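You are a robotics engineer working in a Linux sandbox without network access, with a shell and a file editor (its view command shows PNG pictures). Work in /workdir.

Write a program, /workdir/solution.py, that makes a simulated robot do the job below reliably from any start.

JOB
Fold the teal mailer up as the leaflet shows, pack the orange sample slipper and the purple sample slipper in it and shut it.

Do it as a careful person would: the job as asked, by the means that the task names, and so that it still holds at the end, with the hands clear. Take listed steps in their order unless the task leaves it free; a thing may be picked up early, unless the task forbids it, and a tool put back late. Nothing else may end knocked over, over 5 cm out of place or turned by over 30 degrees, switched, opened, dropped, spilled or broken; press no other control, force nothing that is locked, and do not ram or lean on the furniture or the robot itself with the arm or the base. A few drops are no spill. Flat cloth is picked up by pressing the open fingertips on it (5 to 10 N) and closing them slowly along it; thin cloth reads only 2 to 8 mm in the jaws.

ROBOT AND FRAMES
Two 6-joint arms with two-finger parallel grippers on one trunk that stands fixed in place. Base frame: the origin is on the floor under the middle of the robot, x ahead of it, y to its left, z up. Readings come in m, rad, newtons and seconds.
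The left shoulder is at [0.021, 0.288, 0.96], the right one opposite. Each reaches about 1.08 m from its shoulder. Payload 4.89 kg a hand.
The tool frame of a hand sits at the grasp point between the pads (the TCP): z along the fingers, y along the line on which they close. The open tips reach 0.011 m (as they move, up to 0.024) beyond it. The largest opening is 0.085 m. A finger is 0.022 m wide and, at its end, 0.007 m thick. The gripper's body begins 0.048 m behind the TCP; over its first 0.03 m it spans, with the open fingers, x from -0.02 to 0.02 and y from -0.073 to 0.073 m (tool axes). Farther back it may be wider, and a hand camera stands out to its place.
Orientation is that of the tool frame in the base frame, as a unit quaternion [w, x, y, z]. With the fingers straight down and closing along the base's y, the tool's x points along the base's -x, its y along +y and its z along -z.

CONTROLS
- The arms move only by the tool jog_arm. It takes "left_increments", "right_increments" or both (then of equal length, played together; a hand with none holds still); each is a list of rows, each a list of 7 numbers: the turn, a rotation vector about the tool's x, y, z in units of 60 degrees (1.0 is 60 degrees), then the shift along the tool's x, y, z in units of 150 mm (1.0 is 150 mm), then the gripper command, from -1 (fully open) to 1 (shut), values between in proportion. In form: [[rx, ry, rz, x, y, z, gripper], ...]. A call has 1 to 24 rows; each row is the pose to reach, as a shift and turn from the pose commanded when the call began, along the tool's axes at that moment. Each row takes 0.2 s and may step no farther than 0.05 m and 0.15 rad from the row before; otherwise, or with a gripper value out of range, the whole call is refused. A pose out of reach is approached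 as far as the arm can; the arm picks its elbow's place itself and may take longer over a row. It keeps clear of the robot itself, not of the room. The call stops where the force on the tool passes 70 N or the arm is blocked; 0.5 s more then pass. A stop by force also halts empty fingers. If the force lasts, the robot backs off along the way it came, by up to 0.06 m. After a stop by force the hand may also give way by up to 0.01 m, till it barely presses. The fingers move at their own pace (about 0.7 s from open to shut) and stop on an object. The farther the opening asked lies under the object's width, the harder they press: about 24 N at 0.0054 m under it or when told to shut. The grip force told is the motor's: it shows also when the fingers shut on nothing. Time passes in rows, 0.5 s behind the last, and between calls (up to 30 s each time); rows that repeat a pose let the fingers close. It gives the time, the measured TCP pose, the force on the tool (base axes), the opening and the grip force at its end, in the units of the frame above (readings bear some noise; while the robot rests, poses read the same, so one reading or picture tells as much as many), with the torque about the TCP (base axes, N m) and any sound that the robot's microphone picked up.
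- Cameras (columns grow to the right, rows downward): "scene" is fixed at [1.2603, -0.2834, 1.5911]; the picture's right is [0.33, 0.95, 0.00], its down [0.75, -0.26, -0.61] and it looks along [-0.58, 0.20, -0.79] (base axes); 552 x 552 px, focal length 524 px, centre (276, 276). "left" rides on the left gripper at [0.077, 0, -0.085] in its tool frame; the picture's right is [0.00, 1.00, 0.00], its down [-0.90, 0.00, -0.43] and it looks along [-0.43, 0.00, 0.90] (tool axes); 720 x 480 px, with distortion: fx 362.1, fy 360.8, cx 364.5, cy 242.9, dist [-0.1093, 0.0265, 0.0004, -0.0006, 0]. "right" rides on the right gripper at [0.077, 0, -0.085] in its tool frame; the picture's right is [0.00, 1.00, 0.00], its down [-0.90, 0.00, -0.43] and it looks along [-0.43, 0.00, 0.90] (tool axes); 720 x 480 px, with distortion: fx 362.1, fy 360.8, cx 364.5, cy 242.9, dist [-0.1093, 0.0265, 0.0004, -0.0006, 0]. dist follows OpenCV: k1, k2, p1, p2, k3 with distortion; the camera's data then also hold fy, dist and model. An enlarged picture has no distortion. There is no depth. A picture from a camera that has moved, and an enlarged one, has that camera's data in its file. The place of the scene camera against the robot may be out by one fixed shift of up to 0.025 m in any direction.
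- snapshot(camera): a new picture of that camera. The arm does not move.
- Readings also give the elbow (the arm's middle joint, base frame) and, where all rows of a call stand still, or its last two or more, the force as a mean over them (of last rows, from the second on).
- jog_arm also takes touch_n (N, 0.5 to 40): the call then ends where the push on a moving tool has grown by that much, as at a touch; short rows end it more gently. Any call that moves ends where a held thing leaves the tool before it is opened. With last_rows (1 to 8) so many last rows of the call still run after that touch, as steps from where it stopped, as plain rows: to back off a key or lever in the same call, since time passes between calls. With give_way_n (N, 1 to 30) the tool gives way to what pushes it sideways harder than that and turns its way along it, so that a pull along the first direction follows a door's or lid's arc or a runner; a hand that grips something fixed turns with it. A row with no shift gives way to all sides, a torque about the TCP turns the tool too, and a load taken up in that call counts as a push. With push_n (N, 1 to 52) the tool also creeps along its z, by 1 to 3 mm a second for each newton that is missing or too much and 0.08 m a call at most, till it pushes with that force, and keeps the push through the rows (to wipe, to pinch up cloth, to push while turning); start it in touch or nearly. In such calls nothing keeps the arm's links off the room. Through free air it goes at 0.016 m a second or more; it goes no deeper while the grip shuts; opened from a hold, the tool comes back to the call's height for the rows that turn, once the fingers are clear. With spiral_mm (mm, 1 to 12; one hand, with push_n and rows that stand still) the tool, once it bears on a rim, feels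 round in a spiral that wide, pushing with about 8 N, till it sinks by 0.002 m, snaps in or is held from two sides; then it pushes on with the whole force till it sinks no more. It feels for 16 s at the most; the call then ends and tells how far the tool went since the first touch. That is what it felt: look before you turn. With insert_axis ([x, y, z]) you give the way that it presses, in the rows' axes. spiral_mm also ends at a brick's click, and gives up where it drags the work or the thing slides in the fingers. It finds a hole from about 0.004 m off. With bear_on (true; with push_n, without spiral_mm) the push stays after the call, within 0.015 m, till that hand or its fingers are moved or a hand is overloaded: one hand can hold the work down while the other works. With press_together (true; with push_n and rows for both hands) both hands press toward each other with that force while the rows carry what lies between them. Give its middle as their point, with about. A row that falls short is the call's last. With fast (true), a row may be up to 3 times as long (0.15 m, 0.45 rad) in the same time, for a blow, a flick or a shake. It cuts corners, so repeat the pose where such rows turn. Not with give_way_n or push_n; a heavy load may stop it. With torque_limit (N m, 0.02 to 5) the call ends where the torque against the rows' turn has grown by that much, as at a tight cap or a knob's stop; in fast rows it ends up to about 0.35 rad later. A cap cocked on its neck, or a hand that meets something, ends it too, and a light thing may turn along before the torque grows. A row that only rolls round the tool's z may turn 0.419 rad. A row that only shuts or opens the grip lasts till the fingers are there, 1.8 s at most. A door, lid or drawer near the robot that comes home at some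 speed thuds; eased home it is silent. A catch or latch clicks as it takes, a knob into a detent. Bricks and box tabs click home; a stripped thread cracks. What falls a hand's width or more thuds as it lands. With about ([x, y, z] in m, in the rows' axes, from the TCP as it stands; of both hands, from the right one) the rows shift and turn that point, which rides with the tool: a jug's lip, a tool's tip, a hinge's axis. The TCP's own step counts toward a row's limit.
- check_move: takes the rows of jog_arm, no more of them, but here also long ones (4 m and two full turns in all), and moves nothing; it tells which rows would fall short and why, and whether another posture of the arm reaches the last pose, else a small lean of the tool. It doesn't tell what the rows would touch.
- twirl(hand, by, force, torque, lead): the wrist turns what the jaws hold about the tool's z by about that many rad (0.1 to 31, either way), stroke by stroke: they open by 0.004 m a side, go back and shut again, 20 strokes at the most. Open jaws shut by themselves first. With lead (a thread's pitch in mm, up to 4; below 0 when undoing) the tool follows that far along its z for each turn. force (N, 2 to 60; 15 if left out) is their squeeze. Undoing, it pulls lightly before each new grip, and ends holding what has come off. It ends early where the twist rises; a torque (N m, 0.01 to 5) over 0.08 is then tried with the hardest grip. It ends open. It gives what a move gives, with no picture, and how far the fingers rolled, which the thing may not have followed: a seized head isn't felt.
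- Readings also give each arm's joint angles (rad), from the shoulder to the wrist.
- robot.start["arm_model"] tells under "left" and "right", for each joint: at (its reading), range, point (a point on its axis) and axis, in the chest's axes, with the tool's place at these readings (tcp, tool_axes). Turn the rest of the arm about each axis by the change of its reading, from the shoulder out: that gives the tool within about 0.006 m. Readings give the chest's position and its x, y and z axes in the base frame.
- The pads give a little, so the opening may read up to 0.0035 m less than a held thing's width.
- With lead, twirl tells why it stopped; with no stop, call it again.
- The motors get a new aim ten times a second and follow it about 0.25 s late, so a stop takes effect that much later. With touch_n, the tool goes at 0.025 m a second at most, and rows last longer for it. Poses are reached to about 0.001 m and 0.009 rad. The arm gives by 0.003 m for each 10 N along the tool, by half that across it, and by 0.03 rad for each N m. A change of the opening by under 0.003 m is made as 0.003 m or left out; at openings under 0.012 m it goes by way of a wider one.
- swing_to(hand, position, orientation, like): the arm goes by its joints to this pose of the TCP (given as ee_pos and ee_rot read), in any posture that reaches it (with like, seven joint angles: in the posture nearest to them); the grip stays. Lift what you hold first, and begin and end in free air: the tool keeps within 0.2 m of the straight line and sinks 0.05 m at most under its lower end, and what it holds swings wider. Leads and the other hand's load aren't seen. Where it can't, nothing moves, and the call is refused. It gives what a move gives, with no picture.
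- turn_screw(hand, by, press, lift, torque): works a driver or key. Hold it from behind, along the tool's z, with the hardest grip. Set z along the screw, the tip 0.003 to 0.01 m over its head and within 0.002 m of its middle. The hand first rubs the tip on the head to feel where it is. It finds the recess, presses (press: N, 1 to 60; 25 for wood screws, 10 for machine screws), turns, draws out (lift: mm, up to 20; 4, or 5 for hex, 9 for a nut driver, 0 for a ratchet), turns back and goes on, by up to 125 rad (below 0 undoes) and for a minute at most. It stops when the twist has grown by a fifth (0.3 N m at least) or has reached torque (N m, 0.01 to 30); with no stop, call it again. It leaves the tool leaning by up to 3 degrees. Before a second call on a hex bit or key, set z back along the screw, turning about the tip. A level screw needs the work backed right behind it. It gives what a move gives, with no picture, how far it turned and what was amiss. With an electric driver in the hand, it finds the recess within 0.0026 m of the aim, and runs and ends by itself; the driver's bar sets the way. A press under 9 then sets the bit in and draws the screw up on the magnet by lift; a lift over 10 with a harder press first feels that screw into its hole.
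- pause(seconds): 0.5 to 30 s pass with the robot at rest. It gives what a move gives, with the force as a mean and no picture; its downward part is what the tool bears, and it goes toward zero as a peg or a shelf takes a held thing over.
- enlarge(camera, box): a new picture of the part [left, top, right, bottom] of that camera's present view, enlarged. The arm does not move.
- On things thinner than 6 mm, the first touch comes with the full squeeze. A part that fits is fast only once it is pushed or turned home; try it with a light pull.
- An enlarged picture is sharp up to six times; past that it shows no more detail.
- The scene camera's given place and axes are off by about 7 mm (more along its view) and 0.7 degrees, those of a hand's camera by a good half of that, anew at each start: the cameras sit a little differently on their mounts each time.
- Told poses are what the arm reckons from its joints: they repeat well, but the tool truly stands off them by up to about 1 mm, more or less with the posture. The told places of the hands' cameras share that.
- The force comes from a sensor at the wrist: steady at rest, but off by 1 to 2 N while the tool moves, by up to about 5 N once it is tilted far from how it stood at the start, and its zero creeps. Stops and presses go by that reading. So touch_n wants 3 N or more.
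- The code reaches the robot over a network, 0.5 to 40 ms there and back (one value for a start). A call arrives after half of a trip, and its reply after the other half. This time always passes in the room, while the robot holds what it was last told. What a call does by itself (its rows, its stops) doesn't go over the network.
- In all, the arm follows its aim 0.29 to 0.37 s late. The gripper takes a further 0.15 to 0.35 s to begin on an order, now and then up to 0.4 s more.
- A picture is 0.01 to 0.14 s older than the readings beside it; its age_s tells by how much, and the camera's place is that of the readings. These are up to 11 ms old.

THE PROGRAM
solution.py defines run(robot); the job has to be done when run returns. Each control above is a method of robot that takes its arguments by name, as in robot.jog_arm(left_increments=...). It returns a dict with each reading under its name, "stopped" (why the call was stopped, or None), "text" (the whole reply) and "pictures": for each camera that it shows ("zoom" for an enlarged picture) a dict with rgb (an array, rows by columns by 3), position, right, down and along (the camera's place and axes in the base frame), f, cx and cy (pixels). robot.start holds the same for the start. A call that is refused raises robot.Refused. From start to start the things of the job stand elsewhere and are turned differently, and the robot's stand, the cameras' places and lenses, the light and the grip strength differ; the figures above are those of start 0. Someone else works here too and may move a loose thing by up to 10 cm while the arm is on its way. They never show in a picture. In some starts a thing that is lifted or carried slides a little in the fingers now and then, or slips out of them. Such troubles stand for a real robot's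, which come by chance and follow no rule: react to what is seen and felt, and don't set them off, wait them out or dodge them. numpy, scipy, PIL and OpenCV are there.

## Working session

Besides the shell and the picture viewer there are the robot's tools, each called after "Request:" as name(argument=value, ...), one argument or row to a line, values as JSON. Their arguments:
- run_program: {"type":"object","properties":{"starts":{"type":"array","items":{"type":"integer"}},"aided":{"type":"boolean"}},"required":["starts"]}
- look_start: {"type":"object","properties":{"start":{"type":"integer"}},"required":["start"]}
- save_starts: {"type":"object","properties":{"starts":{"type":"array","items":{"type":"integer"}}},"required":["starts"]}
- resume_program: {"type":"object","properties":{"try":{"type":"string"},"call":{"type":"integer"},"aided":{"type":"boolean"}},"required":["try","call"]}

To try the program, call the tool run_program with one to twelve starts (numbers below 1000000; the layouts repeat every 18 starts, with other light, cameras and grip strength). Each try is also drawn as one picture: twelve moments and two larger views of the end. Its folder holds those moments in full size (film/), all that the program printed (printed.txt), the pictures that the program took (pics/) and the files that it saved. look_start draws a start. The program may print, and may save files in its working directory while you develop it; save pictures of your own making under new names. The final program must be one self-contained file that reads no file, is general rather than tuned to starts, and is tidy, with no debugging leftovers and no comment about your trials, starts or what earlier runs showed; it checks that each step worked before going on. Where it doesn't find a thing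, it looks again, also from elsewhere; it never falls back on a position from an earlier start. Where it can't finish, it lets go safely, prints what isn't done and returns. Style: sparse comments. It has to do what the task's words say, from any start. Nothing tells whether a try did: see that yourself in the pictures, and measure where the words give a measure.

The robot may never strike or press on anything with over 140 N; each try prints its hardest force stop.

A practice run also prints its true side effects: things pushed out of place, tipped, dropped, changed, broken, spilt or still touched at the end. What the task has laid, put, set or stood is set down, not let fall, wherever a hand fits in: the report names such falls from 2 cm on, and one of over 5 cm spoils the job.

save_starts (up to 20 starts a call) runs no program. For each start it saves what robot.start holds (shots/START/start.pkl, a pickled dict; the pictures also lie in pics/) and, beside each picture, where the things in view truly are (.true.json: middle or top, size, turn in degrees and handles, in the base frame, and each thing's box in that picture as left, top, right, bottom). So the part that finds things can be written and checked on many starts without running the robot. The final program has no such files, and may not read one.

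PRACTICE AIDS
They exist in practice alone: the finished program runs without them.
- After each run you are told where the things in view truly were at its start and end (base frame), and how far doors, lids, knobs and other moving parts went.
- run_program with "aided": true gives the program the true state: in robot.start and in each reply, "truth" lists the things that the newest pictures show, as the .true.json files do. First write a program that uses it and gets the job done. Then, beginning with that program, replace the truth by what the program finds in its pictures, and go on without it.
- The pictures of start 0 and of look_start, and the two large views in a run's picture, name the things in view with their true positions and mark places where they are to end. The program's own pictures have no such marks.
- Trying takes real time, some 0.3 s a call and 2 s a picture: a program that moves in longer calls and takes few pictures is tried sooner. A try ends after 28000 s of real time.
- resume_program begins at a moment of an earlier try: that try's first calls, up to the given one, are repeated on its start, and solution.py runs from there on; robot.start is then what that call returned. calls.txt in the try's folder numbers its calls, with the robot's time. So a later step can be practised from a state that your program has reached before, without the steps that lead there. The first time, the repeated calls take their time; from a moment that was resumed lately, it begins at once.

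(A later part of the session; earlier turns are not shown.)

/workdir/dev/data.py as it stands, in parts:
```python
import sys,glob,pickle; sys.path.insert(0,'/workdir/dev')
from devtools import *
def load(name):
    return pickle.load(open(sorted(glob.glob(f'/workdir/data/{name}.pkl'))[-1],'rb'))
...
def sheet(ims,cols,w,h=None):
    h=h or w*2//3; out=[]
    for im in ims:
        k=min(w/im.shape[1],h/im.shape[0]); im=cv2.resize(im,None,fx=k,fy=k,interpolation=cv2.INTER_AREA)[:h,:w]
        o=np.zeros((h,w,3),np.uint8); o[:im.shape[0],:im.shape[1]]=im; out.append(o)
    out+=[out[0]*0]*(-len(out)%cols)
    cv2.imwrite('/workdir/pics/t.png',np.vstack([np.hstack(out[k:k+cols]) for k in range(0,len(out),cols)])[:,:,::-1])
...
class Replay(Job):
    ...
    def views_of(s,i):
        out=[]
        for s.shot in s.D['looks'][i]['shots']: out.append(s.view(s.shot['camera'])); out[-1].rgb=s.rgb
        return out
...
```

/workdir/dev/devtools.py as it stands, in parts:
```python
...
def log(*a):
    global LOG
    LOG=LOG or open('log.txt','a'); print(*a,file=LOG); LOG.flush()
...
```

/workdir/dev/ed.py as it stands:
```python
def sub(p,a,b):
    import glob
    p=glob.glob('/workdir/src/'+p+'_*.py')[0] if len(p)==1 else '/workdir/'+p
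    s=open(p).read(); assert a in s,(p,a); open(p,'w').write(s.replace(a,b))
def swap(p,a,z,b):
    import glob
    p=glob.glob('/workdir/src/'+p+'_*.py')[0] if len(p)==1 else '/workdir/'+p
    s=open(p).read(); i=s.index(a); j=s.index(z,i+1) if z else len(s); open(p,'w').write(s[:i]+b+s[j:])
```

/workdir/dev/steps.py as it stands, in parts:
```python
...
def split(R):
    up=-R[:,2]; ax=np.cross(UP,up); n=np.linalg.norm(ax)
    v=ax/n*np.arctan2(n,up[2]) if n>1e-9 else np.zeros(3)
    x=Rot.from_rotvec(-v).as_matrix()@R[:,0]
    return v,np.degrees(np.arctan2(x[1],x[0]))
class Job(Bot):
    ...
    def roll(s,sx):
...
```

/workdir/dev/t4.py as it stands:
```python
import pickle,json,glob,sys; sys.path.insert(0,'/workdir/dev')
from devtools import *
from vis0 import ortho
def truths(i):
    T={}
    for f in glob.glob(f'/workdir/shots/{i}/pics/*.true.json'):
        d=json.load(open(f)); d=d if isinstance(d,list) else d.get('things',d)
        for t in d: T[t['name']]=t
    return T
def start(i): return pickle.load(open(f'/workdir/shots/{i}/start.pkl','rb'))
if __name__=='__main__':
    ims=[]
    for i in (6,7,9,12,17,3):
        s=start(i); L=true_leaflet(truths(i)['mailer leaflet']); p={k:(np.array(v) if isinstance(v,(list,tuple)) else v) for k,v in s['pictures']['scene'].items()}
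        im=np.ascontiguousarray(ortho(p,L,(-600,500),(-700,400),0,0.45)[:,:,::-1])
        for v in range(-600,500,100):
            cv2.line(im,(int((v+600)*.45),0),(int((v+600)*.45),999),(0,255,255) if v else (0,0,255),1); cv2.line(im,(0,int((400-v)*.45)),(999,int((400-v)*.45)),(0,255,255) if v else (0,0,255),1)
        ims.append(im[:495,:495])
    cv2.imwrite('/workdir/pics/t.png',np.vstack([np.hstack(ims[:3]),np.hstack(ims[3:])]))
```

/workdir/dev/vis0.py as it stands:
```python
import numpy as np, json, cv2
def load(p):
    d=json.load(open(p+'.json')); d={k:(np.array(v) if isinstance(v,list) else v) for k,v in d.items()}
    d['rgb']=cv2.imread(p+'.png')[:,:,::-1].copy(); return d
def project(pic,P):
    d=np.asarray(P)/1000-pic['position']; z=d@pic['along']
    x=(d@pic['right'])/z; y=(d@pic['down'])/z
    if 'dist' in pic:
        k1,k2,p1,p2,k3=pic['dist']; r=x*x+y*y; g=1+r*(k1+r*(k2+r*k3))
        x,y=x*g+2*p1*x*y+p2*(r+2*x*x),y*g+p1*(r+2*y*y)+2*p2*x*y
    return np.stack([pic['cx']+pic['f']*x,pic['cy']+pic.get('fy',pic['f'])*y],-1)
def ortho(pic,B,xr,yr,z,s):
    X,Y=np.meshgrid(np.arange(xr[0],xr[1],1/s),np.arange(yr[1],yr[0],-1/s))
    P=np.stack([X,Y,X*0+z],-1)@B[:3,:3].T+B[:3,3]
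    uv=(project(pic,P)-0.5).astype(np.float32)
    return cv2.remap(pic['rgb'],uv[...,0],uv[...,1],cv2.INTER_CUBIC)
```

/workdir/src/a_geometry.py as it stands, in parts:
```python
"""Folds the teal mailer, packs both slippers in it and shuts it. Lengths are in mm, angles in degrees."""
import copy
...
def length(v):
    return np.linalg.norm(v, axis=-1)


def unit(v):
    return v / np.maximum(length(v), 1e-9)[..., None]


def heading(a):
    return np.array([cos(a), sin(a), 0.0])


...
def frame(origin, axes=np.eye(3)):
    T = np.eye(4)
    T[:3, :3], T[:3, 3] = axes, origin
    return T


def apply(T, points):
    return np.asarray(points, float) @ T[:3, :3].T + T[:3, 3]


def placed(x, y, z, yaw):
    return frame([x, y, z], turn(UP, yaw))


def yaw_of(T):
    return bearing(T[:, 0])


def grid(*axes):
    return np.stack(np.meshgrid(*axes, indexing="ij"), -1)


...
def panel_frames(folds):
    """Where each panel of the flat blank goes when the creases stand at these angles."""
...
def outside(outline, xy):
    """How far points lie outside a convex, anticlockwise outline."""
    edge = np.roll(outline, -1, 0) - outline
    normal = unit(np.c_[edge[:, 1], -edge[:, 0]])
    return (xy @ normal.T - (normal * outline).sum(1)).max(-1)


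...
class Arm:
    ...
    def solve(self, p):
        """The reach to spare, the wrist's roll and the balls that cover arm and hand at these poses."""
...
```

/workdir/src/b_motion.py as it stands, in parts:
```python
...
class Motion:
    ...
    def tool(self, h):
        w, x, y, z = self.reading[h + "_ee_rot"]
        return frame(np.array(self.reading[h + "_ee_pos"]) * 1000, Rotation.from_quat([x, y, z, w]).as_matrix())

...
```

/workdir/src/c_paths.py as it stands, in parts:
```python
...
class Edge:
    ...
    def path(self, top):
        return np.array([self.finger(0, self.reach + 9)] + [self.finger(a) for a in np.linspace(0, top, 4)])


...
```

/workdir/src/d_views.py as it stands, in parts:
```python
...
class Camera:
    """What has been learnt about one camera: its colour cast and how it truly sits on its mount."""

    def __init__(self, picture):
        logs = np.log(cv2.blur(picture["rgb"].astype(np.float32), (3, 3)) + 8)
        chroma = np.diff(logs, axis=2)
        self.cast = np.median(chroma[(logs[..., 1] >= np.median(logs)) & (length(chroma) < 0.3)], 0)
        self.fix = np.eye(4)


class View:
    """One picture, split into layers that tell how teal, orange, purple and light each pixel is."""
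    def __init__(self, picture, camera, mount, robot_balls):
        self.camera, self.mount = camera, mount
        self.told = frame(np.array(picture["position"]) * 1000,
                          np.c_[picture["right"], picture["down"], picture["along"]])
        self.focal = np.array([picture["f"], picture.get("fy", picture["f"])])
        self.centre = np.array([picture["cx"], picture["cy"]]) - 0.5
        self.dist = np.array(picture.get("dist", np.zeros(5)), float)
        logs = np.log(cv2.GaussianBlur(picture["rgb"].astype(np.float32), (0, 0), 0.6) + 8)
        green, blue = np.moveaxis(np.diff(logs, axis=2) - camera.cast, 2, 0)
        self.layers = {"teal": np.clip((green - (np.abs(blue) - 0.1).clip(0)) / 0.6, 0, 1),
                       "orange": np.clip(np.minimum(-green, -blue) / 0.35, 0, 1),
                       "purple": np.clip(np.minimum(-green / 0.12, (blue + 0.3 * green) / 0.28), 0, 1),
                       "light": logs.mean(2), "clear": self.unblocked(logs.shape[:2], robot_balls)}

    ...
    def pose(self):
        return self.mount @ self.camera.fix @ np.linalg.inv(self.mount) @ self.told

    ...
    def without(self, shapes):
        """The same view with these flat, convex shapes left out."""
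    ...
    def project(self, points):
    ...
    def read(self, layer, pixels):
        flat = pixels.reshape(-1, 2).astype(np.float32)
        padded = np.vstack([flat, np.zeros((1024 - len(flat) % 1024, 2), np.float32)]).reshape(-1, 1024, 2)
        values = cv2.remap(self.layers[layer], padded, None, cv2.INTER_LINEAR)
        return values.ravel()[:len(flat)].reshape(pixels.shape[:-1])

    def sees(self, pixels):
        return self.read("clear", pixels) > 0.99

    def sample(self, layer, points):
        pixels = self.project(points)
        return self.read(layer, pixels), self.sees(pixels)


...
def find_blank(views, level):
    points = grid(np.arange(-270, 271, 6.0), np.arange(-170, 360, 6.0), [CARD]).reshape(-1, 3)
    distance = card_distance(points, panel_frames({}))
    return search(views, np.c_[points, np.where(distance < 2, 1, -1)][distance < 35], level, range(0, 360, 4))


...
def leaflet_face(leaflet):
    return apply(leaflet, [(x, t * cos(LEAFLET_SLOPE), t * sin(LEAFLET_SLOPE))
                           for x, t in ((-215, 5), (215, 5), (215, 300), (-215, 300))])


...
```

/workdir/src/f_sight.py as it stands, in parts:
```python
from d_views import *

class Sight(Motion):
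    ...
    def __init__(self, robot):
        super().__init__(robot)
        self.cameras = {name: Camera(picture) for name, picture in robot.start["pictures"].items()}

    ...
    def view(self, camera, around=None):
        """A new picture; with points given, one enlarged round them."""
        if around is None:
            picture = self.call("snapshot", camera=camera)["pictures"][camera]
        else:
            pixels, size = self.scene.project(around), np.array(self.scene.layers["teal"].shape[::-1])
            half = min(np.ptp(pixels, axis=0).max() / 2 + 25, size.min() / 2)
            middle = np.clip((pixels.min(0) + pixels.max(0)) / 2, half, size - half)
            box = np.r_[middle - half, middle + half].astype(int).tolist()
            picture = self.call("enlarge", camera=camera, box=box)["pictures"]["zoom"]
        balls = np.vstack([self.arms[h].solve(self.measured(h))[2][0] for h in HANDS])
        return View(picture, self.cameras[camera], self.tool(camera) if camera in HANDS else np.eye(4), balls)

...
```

View /workdir/pics/t.png

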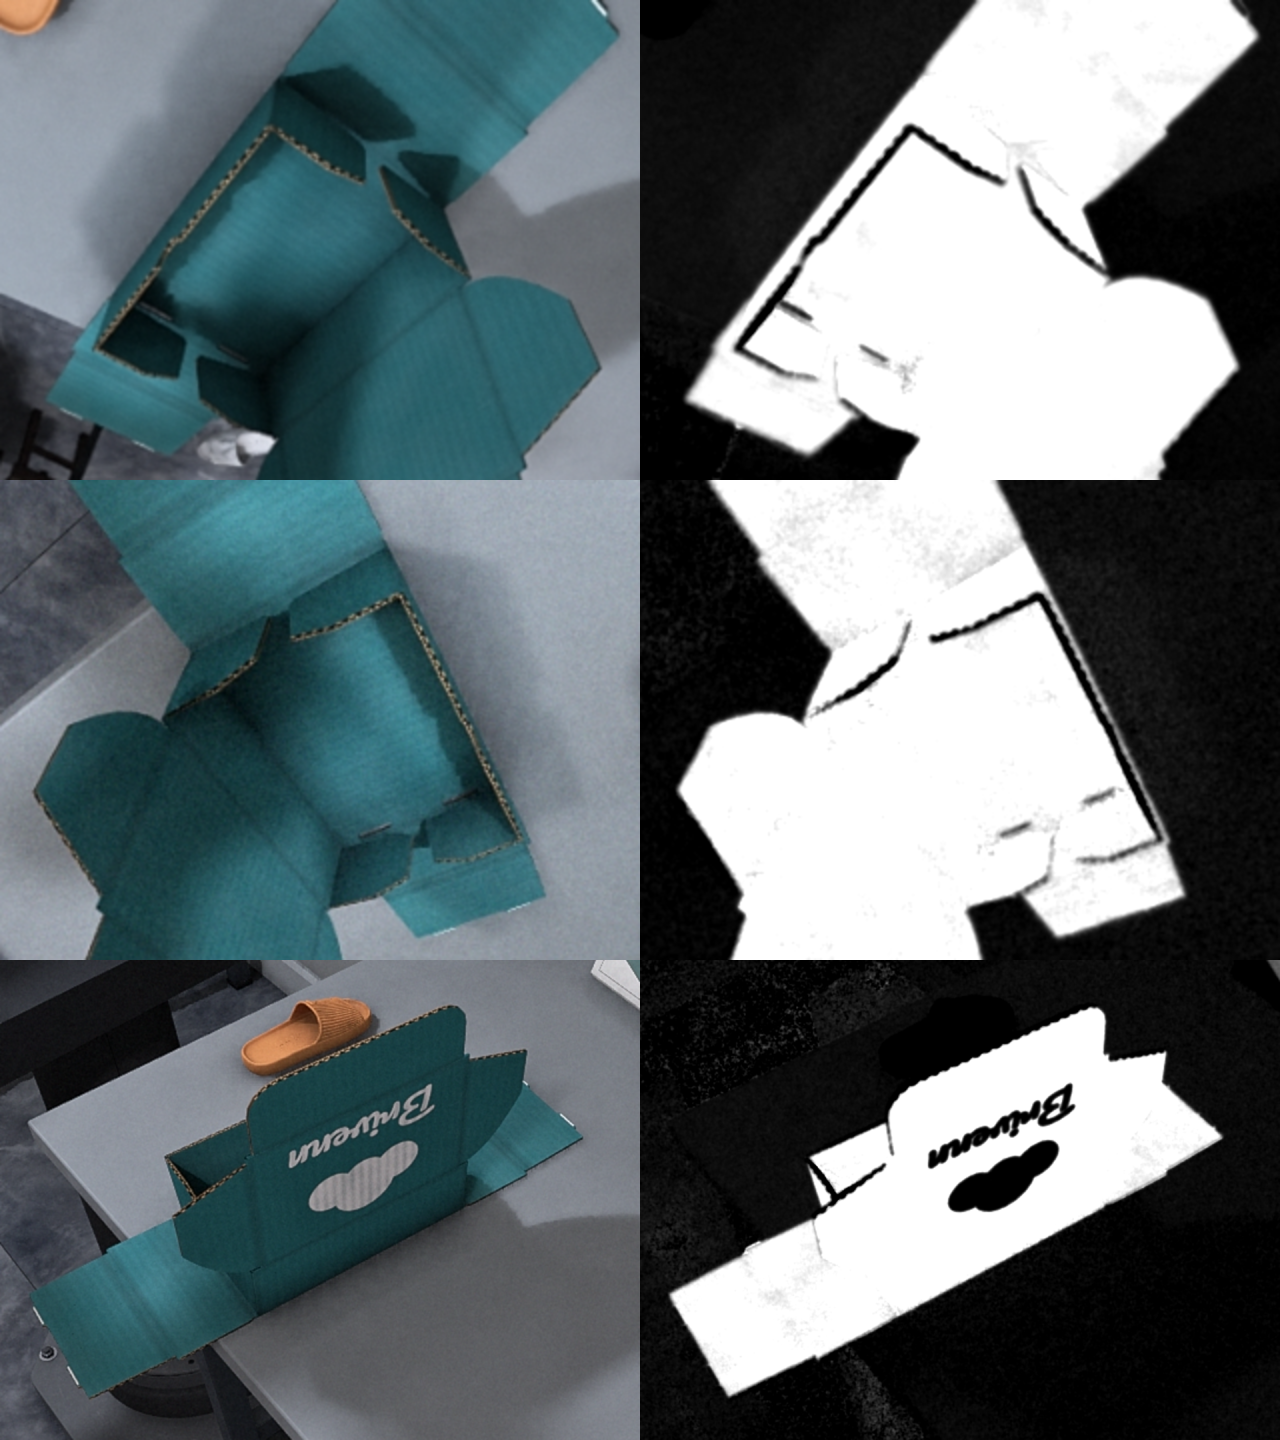

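```bash
cd /workdir
cat > src/e_fit.py <<'E'
from d_views import *


def lineage(name):
    return [name] + lineage(PANELS[name][0]) if name else []


def rim_points(spacing=7):
    """Points along the panels' edges: their panel, place and outward direction, and whether the card is cut there."""
    rows = []
    for i, (*_, outline) in enumerate(PANELS.values()):
        for a, b in zip(outline, np.roll(outline, -1, 0)):
            n, (dx, dy) = round(length(b - a) / spacing), unit(b - a)
            rows += [[i, *(a + (b - a) * (k + 0.5) / n), CARD / 2, dy, -dx, 0] for k in range(n)]
    rows = np.array(rows)
    x, y = np.abs(rows[:, 1:3].T)
    rows = rows[~((x < 13) & (rows[:, 2] < -130) | (x > 234) & (np.abs(y - 36) < 15))]
    cut = np.min([outside(outline, rows[:, 1:3] + rows[:, 4:6] / 2) for *_, outline in PANELS.values()], 0) > 0
    return rows[:, 0].astype(int), rows[:, 1:4], rows[:, 4:7], cut


class Silhouettes:
    """Scores how well a set of convex shapes covers one colour in the pictures, in square millimetres."""

    def __init__(self, views, gains, place, grain):
        self.sheets = []
        for view, gain in zip(views, gains):
            pixel = length(place - view.pose[:3, 3]) / view.focal[0]
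            scale = min(pixel / grain, 1)
            small = cv2.resize(gain * view.layers["clear"], None, fx=scale, fy=scale, interpolation=cv2.INTER_AREA)
            self.sheets.append((view, scale, small * np.float32(pixel / scale) ** 2))

    def score(self, shapes):
        total, ends = 0, np.cumsum([len(shape) for shape in shapes])[:-1]
        for view, scale, gain in self.sheets:
            pixels = (((view.project(np.vstack(shapes)) + 0.5) * scale - 0.5) * 16).clip(-1e5, 1e5).astype(np.int32)
            mask = np.zeros(gain.shape, np.uint8)
            for corners in np.split(pixels, ends):
                cv2.fillConvexPoly(mask, cv2.convexHull(corners), 1, shift=4)
            total += cv2.mean(gain, mask)[0] * cv2.countNonZero(mask)
        return total


def climb(score, T, steps, lever):
    """Slides and turns a level frame for as long as its score grows."""
    best = score(T)
    for step in steps:
        moves = [placed(x, y, 0, np.degrees(a / lever)) for x, y, a in np.vstack([np.eye(3), -np.eye(3)]) * step]
        for _ in range(8):
            value, onwards = max(((score(T @ move), T @ move) for move in moves), key=lambda found: found[0])
            if value <= best:
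                break
            best, T = value, onwards
    return T, best


class MailerFit:
    """Matches the mailer's place and folds to the pictures: roughly by its outline, then finely by its edges."""

    NAMES = list(PANELS)
    PANEL, PLACE, OUT, CUT = rim_points()
    CARRIES = np.array([[crease in lineage(name) for name in PANELS] for crease in PANELS])

    def __init__(self, views, box, folds):
        self.views, self.box, self.folds = views, box.copy(), dict(folds)
        self.seen = self.matched = np.zeros(len(PANELS))

    def frames(self):
        return self.box @ np.array(list(panel_frames(self.folds).values()))

    def shapes(self):
        return [apply(T, np.c_[outline, np.full(len(outline), CARD / 2)])
                for T, (*_, outline) in zip(self.frames(), PANELS.values())]

    def edges(self, view, frames, chosen):
        """The rim points that show in a view: as a step from teal to the background, or as a brown line on teal."""
        eye, panel, cut = view.pose[:3, 3], self.PANEL[chosen], self.CUT[chosen]
        R = frames[panel, :3, :3]
        points = np.einsum("nij,nj->ni", R, self.PLACE[chosen]) + frames[panel, :3, 3]
        out, ray = np.einsum("nij,nj->ni", R, self.OUT[chosen]), unit(points - eye)
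        facing, end_on = -(R[..., 2] * ray).sum(1), -(out * ray).sum(1)
        across = unit(out * facing[:, None] - R[..., 2] * end_on[:, None]) * np.sign(facing)[:, None]
        rays, depth = unit(points + across * np.array([-2, 4.5])[:, None, None] - eye), np.full((2, len(points)), np.inf)
        for i, (T, (*_, outline)) in enumerate(zip(frames, PANELS.values())):
            origin, d = (eye - T[:3, 3]) @ T[:3, :3], rays @ T[:3, :3]
            t = (CARD / 2 - origin[2]) / (d[..., 2] + 1e-9)
            hit = (outside(outline, origin[:2] + t[..., None] * d[..., :2]) < 1) & (t > 0) & (panel != i)
            depth[hit] = np.minimum(depth[hit], t[hit])
        step = np.isinf(depth[1]) & (np.abs(facing) > 0.12)
        line = np.isfinite(depth[1]) & cut & (end_on > 0.45) & (np.isfinite(depth[0]) | (np.abs(facing) > 0.12))
        k = (step | line) & (depth.min(0) > length(points - eye) + np.where(line, 4, -8))
        lip = np.where(cut, (R[..., 2] * across).sum(1) * np.sign(facing), 1) * step * CARD / 2
        return panel[k], (points + across * lip[:, None])[k], across[k], step[k]

    def measure(self, view, frames, reach, chosen=slice(None)):
        """Looks across each edge for where it truly is. Gives panel, point, direction, offset and strength."""
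        panel, points, across, step = self.edges(view, frames, chosen)
        s = np.arange(-round(reach / 0.7) - 8, round(reach / 0.7) + 9) * 0.7
        pixels = view.project(points[:, None] + across[:, None] * s[:, None])
        teal, tint, i = view.read("teal", pixels), view.read("tint", pixels), np.arange(8, len(s) - 8)
        response = np.where(step[:, None], teal[:, i - 4] - np.maximum(teal[:, i + 3], teal[:, i + 8]),
                            1.5 * (np.minimum(teal[:, i - 6], teal[:, i + 6]) - teal[:, i]))
        response *= view.sees(pixels[:, i])
        sharp = np.where(step[:, None], tint[:, i - 1] - tint[:, i + 1], teal[:, i - 3] + teal[:, i + 3] - 2 * teal[:, i])
        sharp /= np.abs(sharp).max(1, keepdims=True, initial=1e-6)
        rows, best = np.arange(len(points)), (response.clip(0, 0.7) + 0.2 * sharp - 0.15 * np.abs(s[i]) / reach).argmax(1)
        low, middle, high = (sharp[rows, (best + n).clip(0, len(i) - 1)] for n in (-1, 0, 1))
        offset = s[i][best] + 0.35 * ((high - low) / np.maximum(2 * middle - low - high, 1e-3)).clip(-1.5, 1.5)
        k = view.sees(pixels[:, len(s) // 2 + np.array([-6, 8])]).all(1)
        return panel[k], points[k], across[k], offset[k], response[rows, best][k]

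    def refine(self, reaches=(14, 8, 5, 3, 3), slack=6.0, level=1e-3, cameras=()):
        """Least squares for the place, the folds and, if given, the cameras' seats."""
        creases = [(np.r_[PANELS[name][1], CARD / 2], heading(PANELS[name][2] - 90)) for name in self.NAMES[1:]]
        expected = np.array([self.folds[name] for name in self.NAMES[1:]])
        spread = np.r_[100, 100, level, 0.5, np.full(len(creases), np.radians(slack)), *(c.spread for c in cameras)]
        for reach in reaches:
            frames, found = self.frames(), []
            pivots = np.array([apply(T, point) for T, (point, _) in zip(frames[1:], creases)])
            axes = np.array([T[:3, :3] @ axis for T, (_, axis) in zip(frames[1:], creases)])
            for view in self.views:
                panel, points, across, offset, strength = self.measure(view, frames, reach)
                folding = (np.cross(points[:, None] - pivots, across[:, None]) * axes).sum(2) * self.CARRIES[1:, panel].T
                seat = -np.c_[across @ view.mount[:3, :3], np.cross(points - view.mount[:3, 3], across) @ view.mount[:3, :3]]
                found.append(np.c_[panel, strength, offset, across, np.cross(points - self.box[:3, 3], across)[:, 2],
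                                   folding, *(seat * (c is view.camera) for c in cameras)])
            found = np.vstack(found)
            (panel, strength, offset), J = found.T[:3], found[:, 3:]
            folds = np.array([self.folds[name] for name in self.NAMES[1:]])
            strayed, x = np.r_[0, 0, 0, 0, np.radians(folds - expected), *(c.seat for c in cameras)], np.zeros(len(spread))
            for _ in range(6):
                weight = (strength > 0.35) / (1 + ((offset - J @ x) / (0.3 * reach)) ** 2) ** 2 / max(reach / 3, 1) ** 2
                x = np.linalg.solve((J.T * weight) @ J + np.diag(spread ** -2), (J.T * weight) @ offset - strayed / spread ** 2)
            self.box = placed(*self.box[:3, 3] + x[:3], yaw_of(self.box) + np.degrees(x[3]))
            self.folds.update(zip(self.NAMES[1:], folds + np.degrees(x[4:4 + len(creases)])))
            for camera, change in zip(cameras, x[4 + len(creases):].reshape(-1, 6)):
                camera.seat = camera.seat + change
        self.seen = np.bincount(panel.astype(int), minlength=len(PANELS))
        self.matched = np.bincount(panel.astype(int), (strength > 0.35) & (np.abs(offset - J @ x) < 2), len(PANELS))
        return self

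    @property
    def support(self):
        return self.matched.sum() / (self.seen.sum() + 5)

    def doubtful(self):
        return [name for name, seen, matched in zip(self.NAMES, self.seen, self.matched) if matched < 0.5 * seen - 2]
E
cat > /tmp/a.py <<'E'
import sys; sys.path.insert(0,'/workdir/dev')
from ed import *
sub('d','    def __init__(self, picture):\n','    def __init__(self, picture, shift, tilt):\n')
sub('d','        self.fix = np.eye(4)\n','        self.seat, self.spread = np.zeros(6), np.repeat([shift, np.radians(tilt)], 3)\n')
sub('d','''        return self.mount @ self.camera.fix @ np.linalg.inv(self.mount) @ self.told''','''        if self.seat is not self.camera.seat:
            self.seat = self.camera.seat
            fix = frame(self.seat[:3], Rotation.from_rotvec(self.seat[3:]).as_matrix())
            self.seated = self.mount @ fix @ np.linalg.inv(self.mount) @ self.told
        return self.seated''')
sub('d','self.camera, self.mount = camera, mount','self.camera, self.mount, self.seat, self.seated = camera, mount, None, None')
sub('d','''        logs = np.log(cv2.GaussianBlur(picture["rgb"].astype(np.float32), (0, 0), 0.6) + 8)
''','''        rgb = cv2.GaussianBlur(picture["rgb"].astype(np.float32), (0, 0), 0.6) + 8
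        logs = np.log(rgb)
''')
sub('d','''                       "light": logs.mean(2), ''','''                       "tint": rgb[..., 1] - rgb[..., 0] * np.exp(camera.cast[0]),
                       "light": logs.mean(2), ''')
sub('f','from d_views','from e_fit')
sub('f','Camera(picture) for name, picture in robot.start["pictures"].items()}','''Camera(picture, *((3, 0.3) if name in HANDS else (12, 0.6)))
                        for name, picture in robot.start["pictures"].items()}''')
sub('f','''        return View(picture, self.cameras[camera], self.tool(camera) if camera in HANDS else np.eye(4), balls)''','''        mount = frame(np.array(picture["position"]) * 1000, self.tool(camera)[:3, :3] if camera in HANDS else np.eye(3))
        return View(picture, self.cameras[camera], mount, balls)''')
E
python3 /tmp/a.py; python3 -V
cat > dev/v2.py <<'E'
from data import *
import time
SH={v:c for k,(v,c) in NAMES.items()}
def err(f,A):
    d=np.linalg.inv(A['box'])@f.box
    return f"{d[:3,3]} {yaw_of(d):.1f} sup {f.support:.2f}/{f.seen.sum()} "+' '.join(f"{SH[k]}:{f.folds[k]:.0f}/{A['folds'][k]:.0f}" for k in SH if abs(f.folds[k]-A['folds'][k])>2.5)+(' ?'+','.join(SH.get(k,k) for k in f.doubtful()) if f.doubtful() else '')
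def draw(f,v,k=2):
    im=cv2.resize(v.rgb,None,fx=k,fy=k,interpolation=cv2.INTER_CUBIC); panel,P,m,off,st=f.measure(v,f.frames(),3); px=(v.project(P)+.5)*k
    for p,o,s in zip(px,off,st): cv2.circle(im,tuple(p.astype(int)),2,(255,0,0) if s<.35 else (255,255,0) if abs(o)<1 else (255,0,255) if o>0 else (0,0,255),-1)
    if not len(px): return im
    a,b=(px.min(0)-30).astype(int).clip(0),(px.max(0)+30).astype(int); return im[a[1]:b[1],a[0]:b[0]]
def calibrated(name,say=True):
    b=Replay(load(name)); V=b.views_of(0); A=b.D['looks'][0]['after']; t=time.time()
    box,sc=find_blank(V[:3],740.); b.world.leaflet=A['leaflet']; b.world.corner=A['corner']; V=[v.without([leaflet_face(A['leaflet'])]) for v in V]
    f=MailerFit(V,box,b.world.folds); cams=list(b.cameras.values())
    f.refine((30,20,12,8,5,3,3),1e-3,30,cams)
    if say: print(name,'free',err(f,A))
    f.box[2,3]=740; f.refine((5,3,3),1e-3,1e-3,cams)
    if say: print('fixed',err(f,A),*[np.r_[c.seat[:3],np.degrees(c.seat[3:])] for c in cams],f'{time.time()-t:.1f}s')
    return b,f
if __name__=='__main__':
  for name in sys.argv[1:]:
    b,f=calibrated(name)
    for i,l in enumerate(b.D['looks'][1:],1):
        V=[v.without([leaflet_face(b.world.leaflet)]) for v in b.views_of(i)]
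        f=MailerFit(V,frame(UP*.5)@l['before']['box'],l['before']['folds']).refine(); print(i,err(f,l['after']))
E
python3 dev/v2.py 049_start7 049_start4 049_start15 049_start1
```

```text
Python 3.13.15
049_start7 free [0.  0.6 0.5] -0.1 sup 0.99/2147 
fixed [0.1 0.6 0.5] -0.1 sup 0.99/2147  [ 8.7 13.8  3.6  0.9  0.7 -0.1] [-3.8  0.8 -6.   0.4 -0.1 -0.2] [ 7.3 -0.9 -7.1  0.2 -0.3  0.3] 1.0s
1 [0.1 0.5 0.5] -0.1 sup 0.99/617 
2 [0.5 0.8 0.5] 0.3 sup 0.98/635 
3 [-0.1  0.3  0.5] 0.1 sup 0.98/755 
4 [-0.5  0.2  0.5] 0.1 sup 0.97/789 lW:3/0
5 [-0.7  0.2  0.5] 0.1 sup 0.98/764 
6 [-0.4 -0.2  0.5] -0.0 sup 0.92/756 
7 [-0.6 -0.3  0.5] 0.1 sup 0.97/749 
8 [-0.9 -0.2  0.5] -0.1 sup 0.97/734 
9 [-0.7 -0.5  0.5] -0.2 sup 0.93/697 
10 [-0.7 -0.3  0.5] -0.2 sup 0.92/704 
11 [-0.3 -0.6  0.5] -0.1 sup 0.93/711 lbe:85/90 lT:90/85 lI:90/94
12 [-0.1  0.4  0.5] -0.1 sup 0.93/700 rbe:85/90
13 [-0.1  0.6  0.5] -0.0 sup 0.92/700 rbe:86/90 ?lfe
14 [-0.1  0.6  0.5] -0.1 sup 0.92/698 rbe:85/90 ?lfe
15 [-0.3  0.4  0.5] -0.1 sup 0.89/694 rbe:86/90 ?lfe
16 [0.5 0.9 0.5] 0.0 sup 0.89/714 
17 [-0.   0.7  0.5] -0.1 sup 0.89/725 rbe:87/90
18 [-1.3  0.6  0.5] -0.1 sup 0.91/625 rbe:86/90 ?lfe
049_start4 free [0.5 0.7 2.6] 0.1 sup 0.99/2150 
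fixed [0.4 0.6 0.5] 0.1 sup 0.99/2147  [ 0.2 19.1 10.4 -0.7  0.4  0.2] [2.9 1.6 3.1 0.2 0.  0. ] [ 0.3  3.5  1.4  0.3  0.2 -0.2] 1.0s
1 [0.4 0.8 0.5] 0.2 sup 0.99/628 
2 [0.2 0.8 0.5] 0.1 sup 0.98/769 
3 [-0.7  1.   0.5] -0.3 sup 0.98/791 
4 [-1.1  0.9  0.5] -0.1 sup 0.95/785 
5 [-0.9  0.3  0.5] -0.2 sup 0.92/711 
6 [-0.6  0.4  0.5] -0.1 sup 0.76/715 lI:3/0 lW:-3/0 rW:-5/0 ?Lid,Tk
7 [-1.2  0.2  0.5] -0.0 sup 0.90/722 
8 [-1.1  0.4  0.5] 0.0 sup 0.95/680 
9 [-1.2  0.2  0.5] -0.1 sup 0.95/694 lI:3/0
10 [-1.1  0.4  0.5] -0.1 sup 0.92/697 F:90/87
11 [-0.7 -0.7  0.5] 0.5 sup 0.89/664 F:91/88 lbe:86/90 lT:90/86 lI:90/93 rfe:91/89
12 [-0.9 -0.5  0.5] 0.1 sup 0.90/668 F:92/89 rbe:85/90 rT:90/87
13 [-1.3 -0.5  0.5] -0.0 sup 0.90/665 F:92/89
14 [-0.8 -0.2  0.5] 0.1 sup 0.87/664 F:92/89
15 [-0.1  1.2  0.5] 0.3 sup 0.88/691 Lid:-4/-2
16 [-1.   0.4  0.5] 0.4 sup 0.88/704 
049_start15 free [-1.4  0.5  0.4] -0.0 sup 0.99/2129 
fixed [-1.5  0.5  0.5] -0.0 sup 0.99/2129  [-1.7 -3.9  2.8  0.3 -0.2 -0.2] [ 0.5 -2.2  3.6 -0.2 -0.2 -0.4] [ 6.5 -0.9 -2.   0.5 -0.4 -0. ] 0.9s
1 [-1.3  0.1  0.5] -0.2 sup 0.98/625 
2 [-1.4  0.6  0.5] 0.1 sup 0.99/624 
3 [-1.1  0.8  0.5] -0.0 sup 0.98/789 
4 [ 0.1 -0.9  0.5] 0.1 sup 0.97/777 
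5 [ 0.1 -0.6  0.5] 0.3 sup 0.94/646 rW:5/1
6 [-0.1 -1.1  0.5] 0.2 sup 0.93/745 
7 [-0.1 -0.7  0.5] -0.0 sup 0.91/750 
8 [-0.5 -1.   0.5] 0.1 sup 0.89/736 
9 [-0.1 -1.   0.5] 0.2 sup 0.88/740 
10 [ 0.7 -1.4  0.5] 0.3 sup 0.90/695 lbe:85/90 lT:90/88 ?lfe
11 [-0.2  0.3  0.5] -0.1 sup 0.92/683 rbe:86/90 rT:90/84 rI:90/95 ?lfe
12 [-0.3 -0.   0.5] -0.1 sup 0.92/674  ?lfe
13 [-0.3 -0.2  0.5] -0.4 sup 0.93/676  ?lfe
14 [-0.2  0.1  0.5] -0.2 sup 0.90/678  ?lfe
15 [0.6 0.2 0.5] -0.3 sup 0.90/725 rW:-3/1 ?lfe
16 [0.5 0.3 0.5] -0.4 sup 0.91/753 Lid:-4/-2 ?lfe
17 [-0.4 -1.7  0.5] 0.2 sup 0.92/631  ?lfe
049_start1 free [-1.2  1.5  1.6] -0.0 sup 0.99/1960 
fixed [-1.2  1.5  0.5] 0.0 sup 0.99/1960  [11.5  0.1  5.8 -0.5  0.4  0.6] [-5.6  2.   0.5  0.5  0.4 -0. ] [ 0.2 -0.5  1.8  0.3  0.6  0.1] 1.0s
1 [-0.6  1.4  0.5] 0.1 sup 0.99/651 
2 [-1.3  1.2  0.5] 0.2 sup 0.99/656 
3 [-0.9  1.2  0.5] 0.0 sup 0.99/612 
```

```bash
cd /workdir && cat > /tmp/b.py <<'E'
import sys; sys.path.insert(0,'/workdir/dev')
from v2 import *
b,f=calibrated('049_start15',False); ims=[]
for i in (8,16,17):
    l=b.D['looks'][i]; V=[v.without([leaflet_face(b.world.leaflet)]) for v in b.views_of(i)]
    f=MailerFit(V,frame(UP*.5)@l['before']['box'],l['before']['folds']).refine(); ims+=[draw(f,v,3) for v in V]
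sheet(ims,3,520,480)
E
python3 /tmp/b.py
```

```text
(no output)
```

View /workdir/pics/t.png

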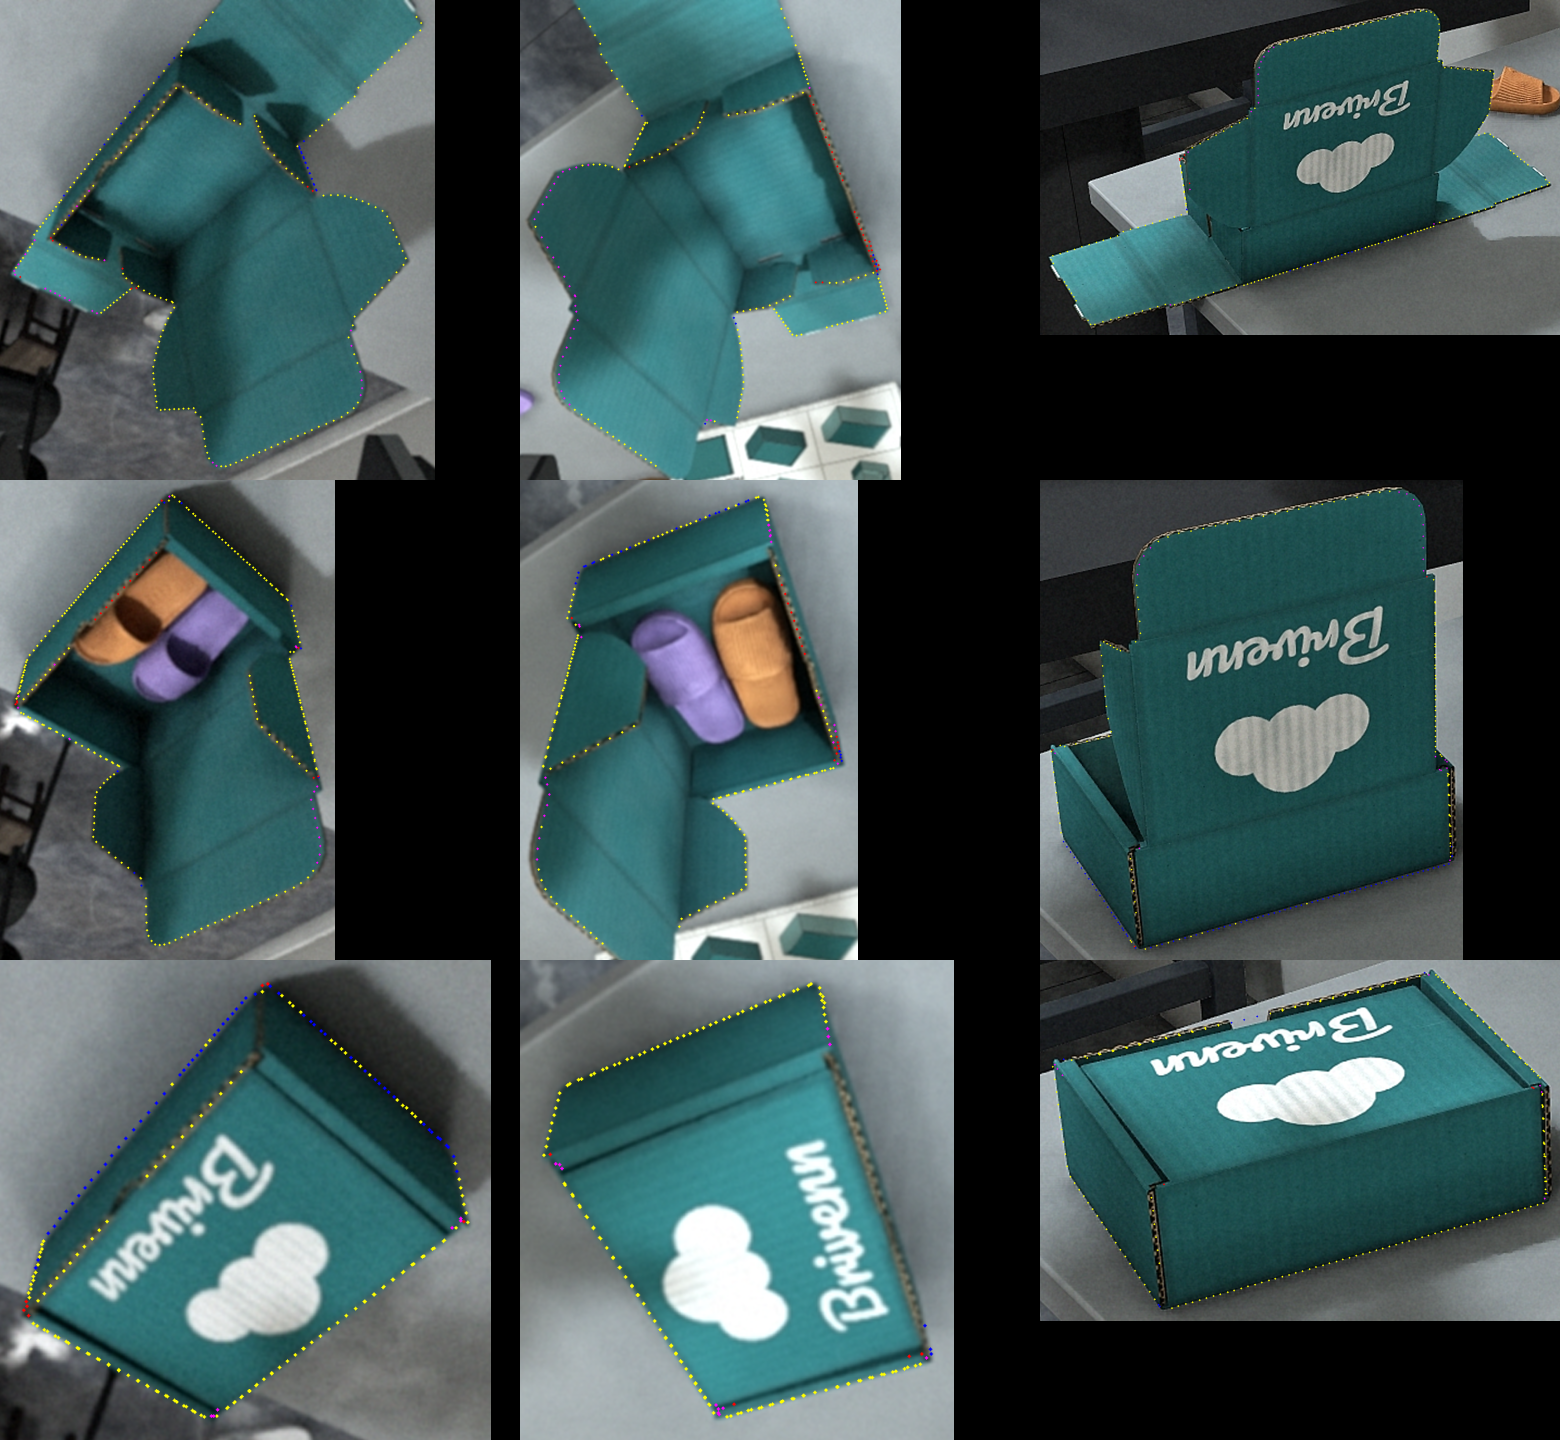

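```bash
cd /workdir && cat > /tmp/b.py <<'E'
import sys; sys.path.insert(0,'/workdir/dev')
from v2 import *
ims=[]
for name in ('049_start15','049_start4','049_start1'):
  b,f=calibrated(name,False); V=b.views_of(0); A=b.D['looks'][0]['after']
  for c in SLIPPERS:
    G=grid(np.arange(-80,80,1.),np.arange(-40,40,1.),np.arange(0,50,1.)); P=apply(A['slippers'][c],G); keep=np.ones(G.shape[:3],bool); n=0
    for v in V:
        val,seen=v.sample(c,P); keep&=(val>.5)|~seen; n+=seen.all()
    top=(keep*np.arange(50)).max(2); print(name,c,n,'width',[(x,np.flatnonzero(keep[x+80,:,8:16].any(1))[[0,-1]]-40,int(top[x+80].max())) for x in (-65,-55,-40,-20,0,10,20,35,50,60,65) if keep[x+80,:,8:16].any()].__repr__().replace('array','').replace('([','').replace('])','').replace(' ',''))
    im=np.vstack([top.T*5,keep.any(1).T[::-1]*255]).astype(np.uint8); ims.append(cv2.resize(np.repeat(im[...,None],3,2),None,fx=2,fy=2))
    v=max(V,key=lambda v: v.sample(c,P[::20,::20,0])[1].all()*-unit(P[80,40,0]-v.pose[:3,3])[2]); px=v.project(P[:,:,15]).astype(np.float32); ims.append(cv2.resize(cv2.remap(v.rgb,px.transpose(1,0,2).copy(),None,cv2.INTER_CUBIC),None,fx=2,fy=2))
sheet(ims,4,320,260)
E
python3 /tmp/b.py; python3 - <<'E'
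import sys; sys.path.insert(0,'/workdir/dev')
from t4 import *
print({(c,tuple(truths(i)[c+' sample slipper']['size'])) for i in range(18) for c in SLIPPERS if c+' sample slipper' in truths(i)})
E
```

```text
049_start15 orange 6 width [(-65,-14,14,18),(-55,-21,21,32),(-40,-23,23,40),(-20,-24,24,49),(0,-25,25,49),(10,-26,25,49),(20,-26,26,47),(35,-26,27,38),(50,-25,24,29),(60,-22,18,21),(65,-18,12,16)]
049_start15 purple 5 width [(-65,-18,18,26),(-55,-22,23,37),(-40,-24,24,43),(-20,-25,25,45),(0,-26,27,45),(10,-27,27,48),(20,-27,27,43),(35,-28,26,33),(50,-23,24,24),(60,-19,20,17),(65,-15,11,14)]
049_start4 orange 2 width [(-65,-14,8,16),(-55,-22,18,18),(-40,-24,20,21),(-20,-24,23,49),(0,-26,25,49),(10,-27,26,49),(20,-28,27,49),(35,-27,26,49),(50,-26,23,49),(60,-22,18,31),(65,-19,14,21)]
049_start4 purple 6 width [(-65,-12,17,33),(-55,-20,24,43),(-40,-23,26,44),(-20,-24,27,45),(0,-26,29,49),(10,-28,30,49),(20,-29,31,47),(35,-27,30,39),(50,-24,28,28),(60,-18,22,21),(65,-14,18,17)]
049_start1 orange 2 width [(-65,-18,16,26),(-55,-22,20,36),(-40,-24,22,40),(-20,-25,23,41),(0,-26,24,48),(10,-27,25,49),(20,-28,26,47),(35,-27,25,43),(50,-25,21,35),(60,-20,16,25),(65,-16,9,17)]
049_start1 purple 3 width [(-65,-19,20,27),(-55,-27,27,48),(-40,-29,29,49),(-20,-30,30,49),(0,-33,37,49),(10,-33,39,49),(20,-35,37,49),(35,-33,39,49),(50,-29,37,33),(60,-18,27,20),(65,-9,20,14)]
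{('purple', (0.055, 0.139, 0.041)), ('orange', (0.055, 0.139, 0.041))}
```

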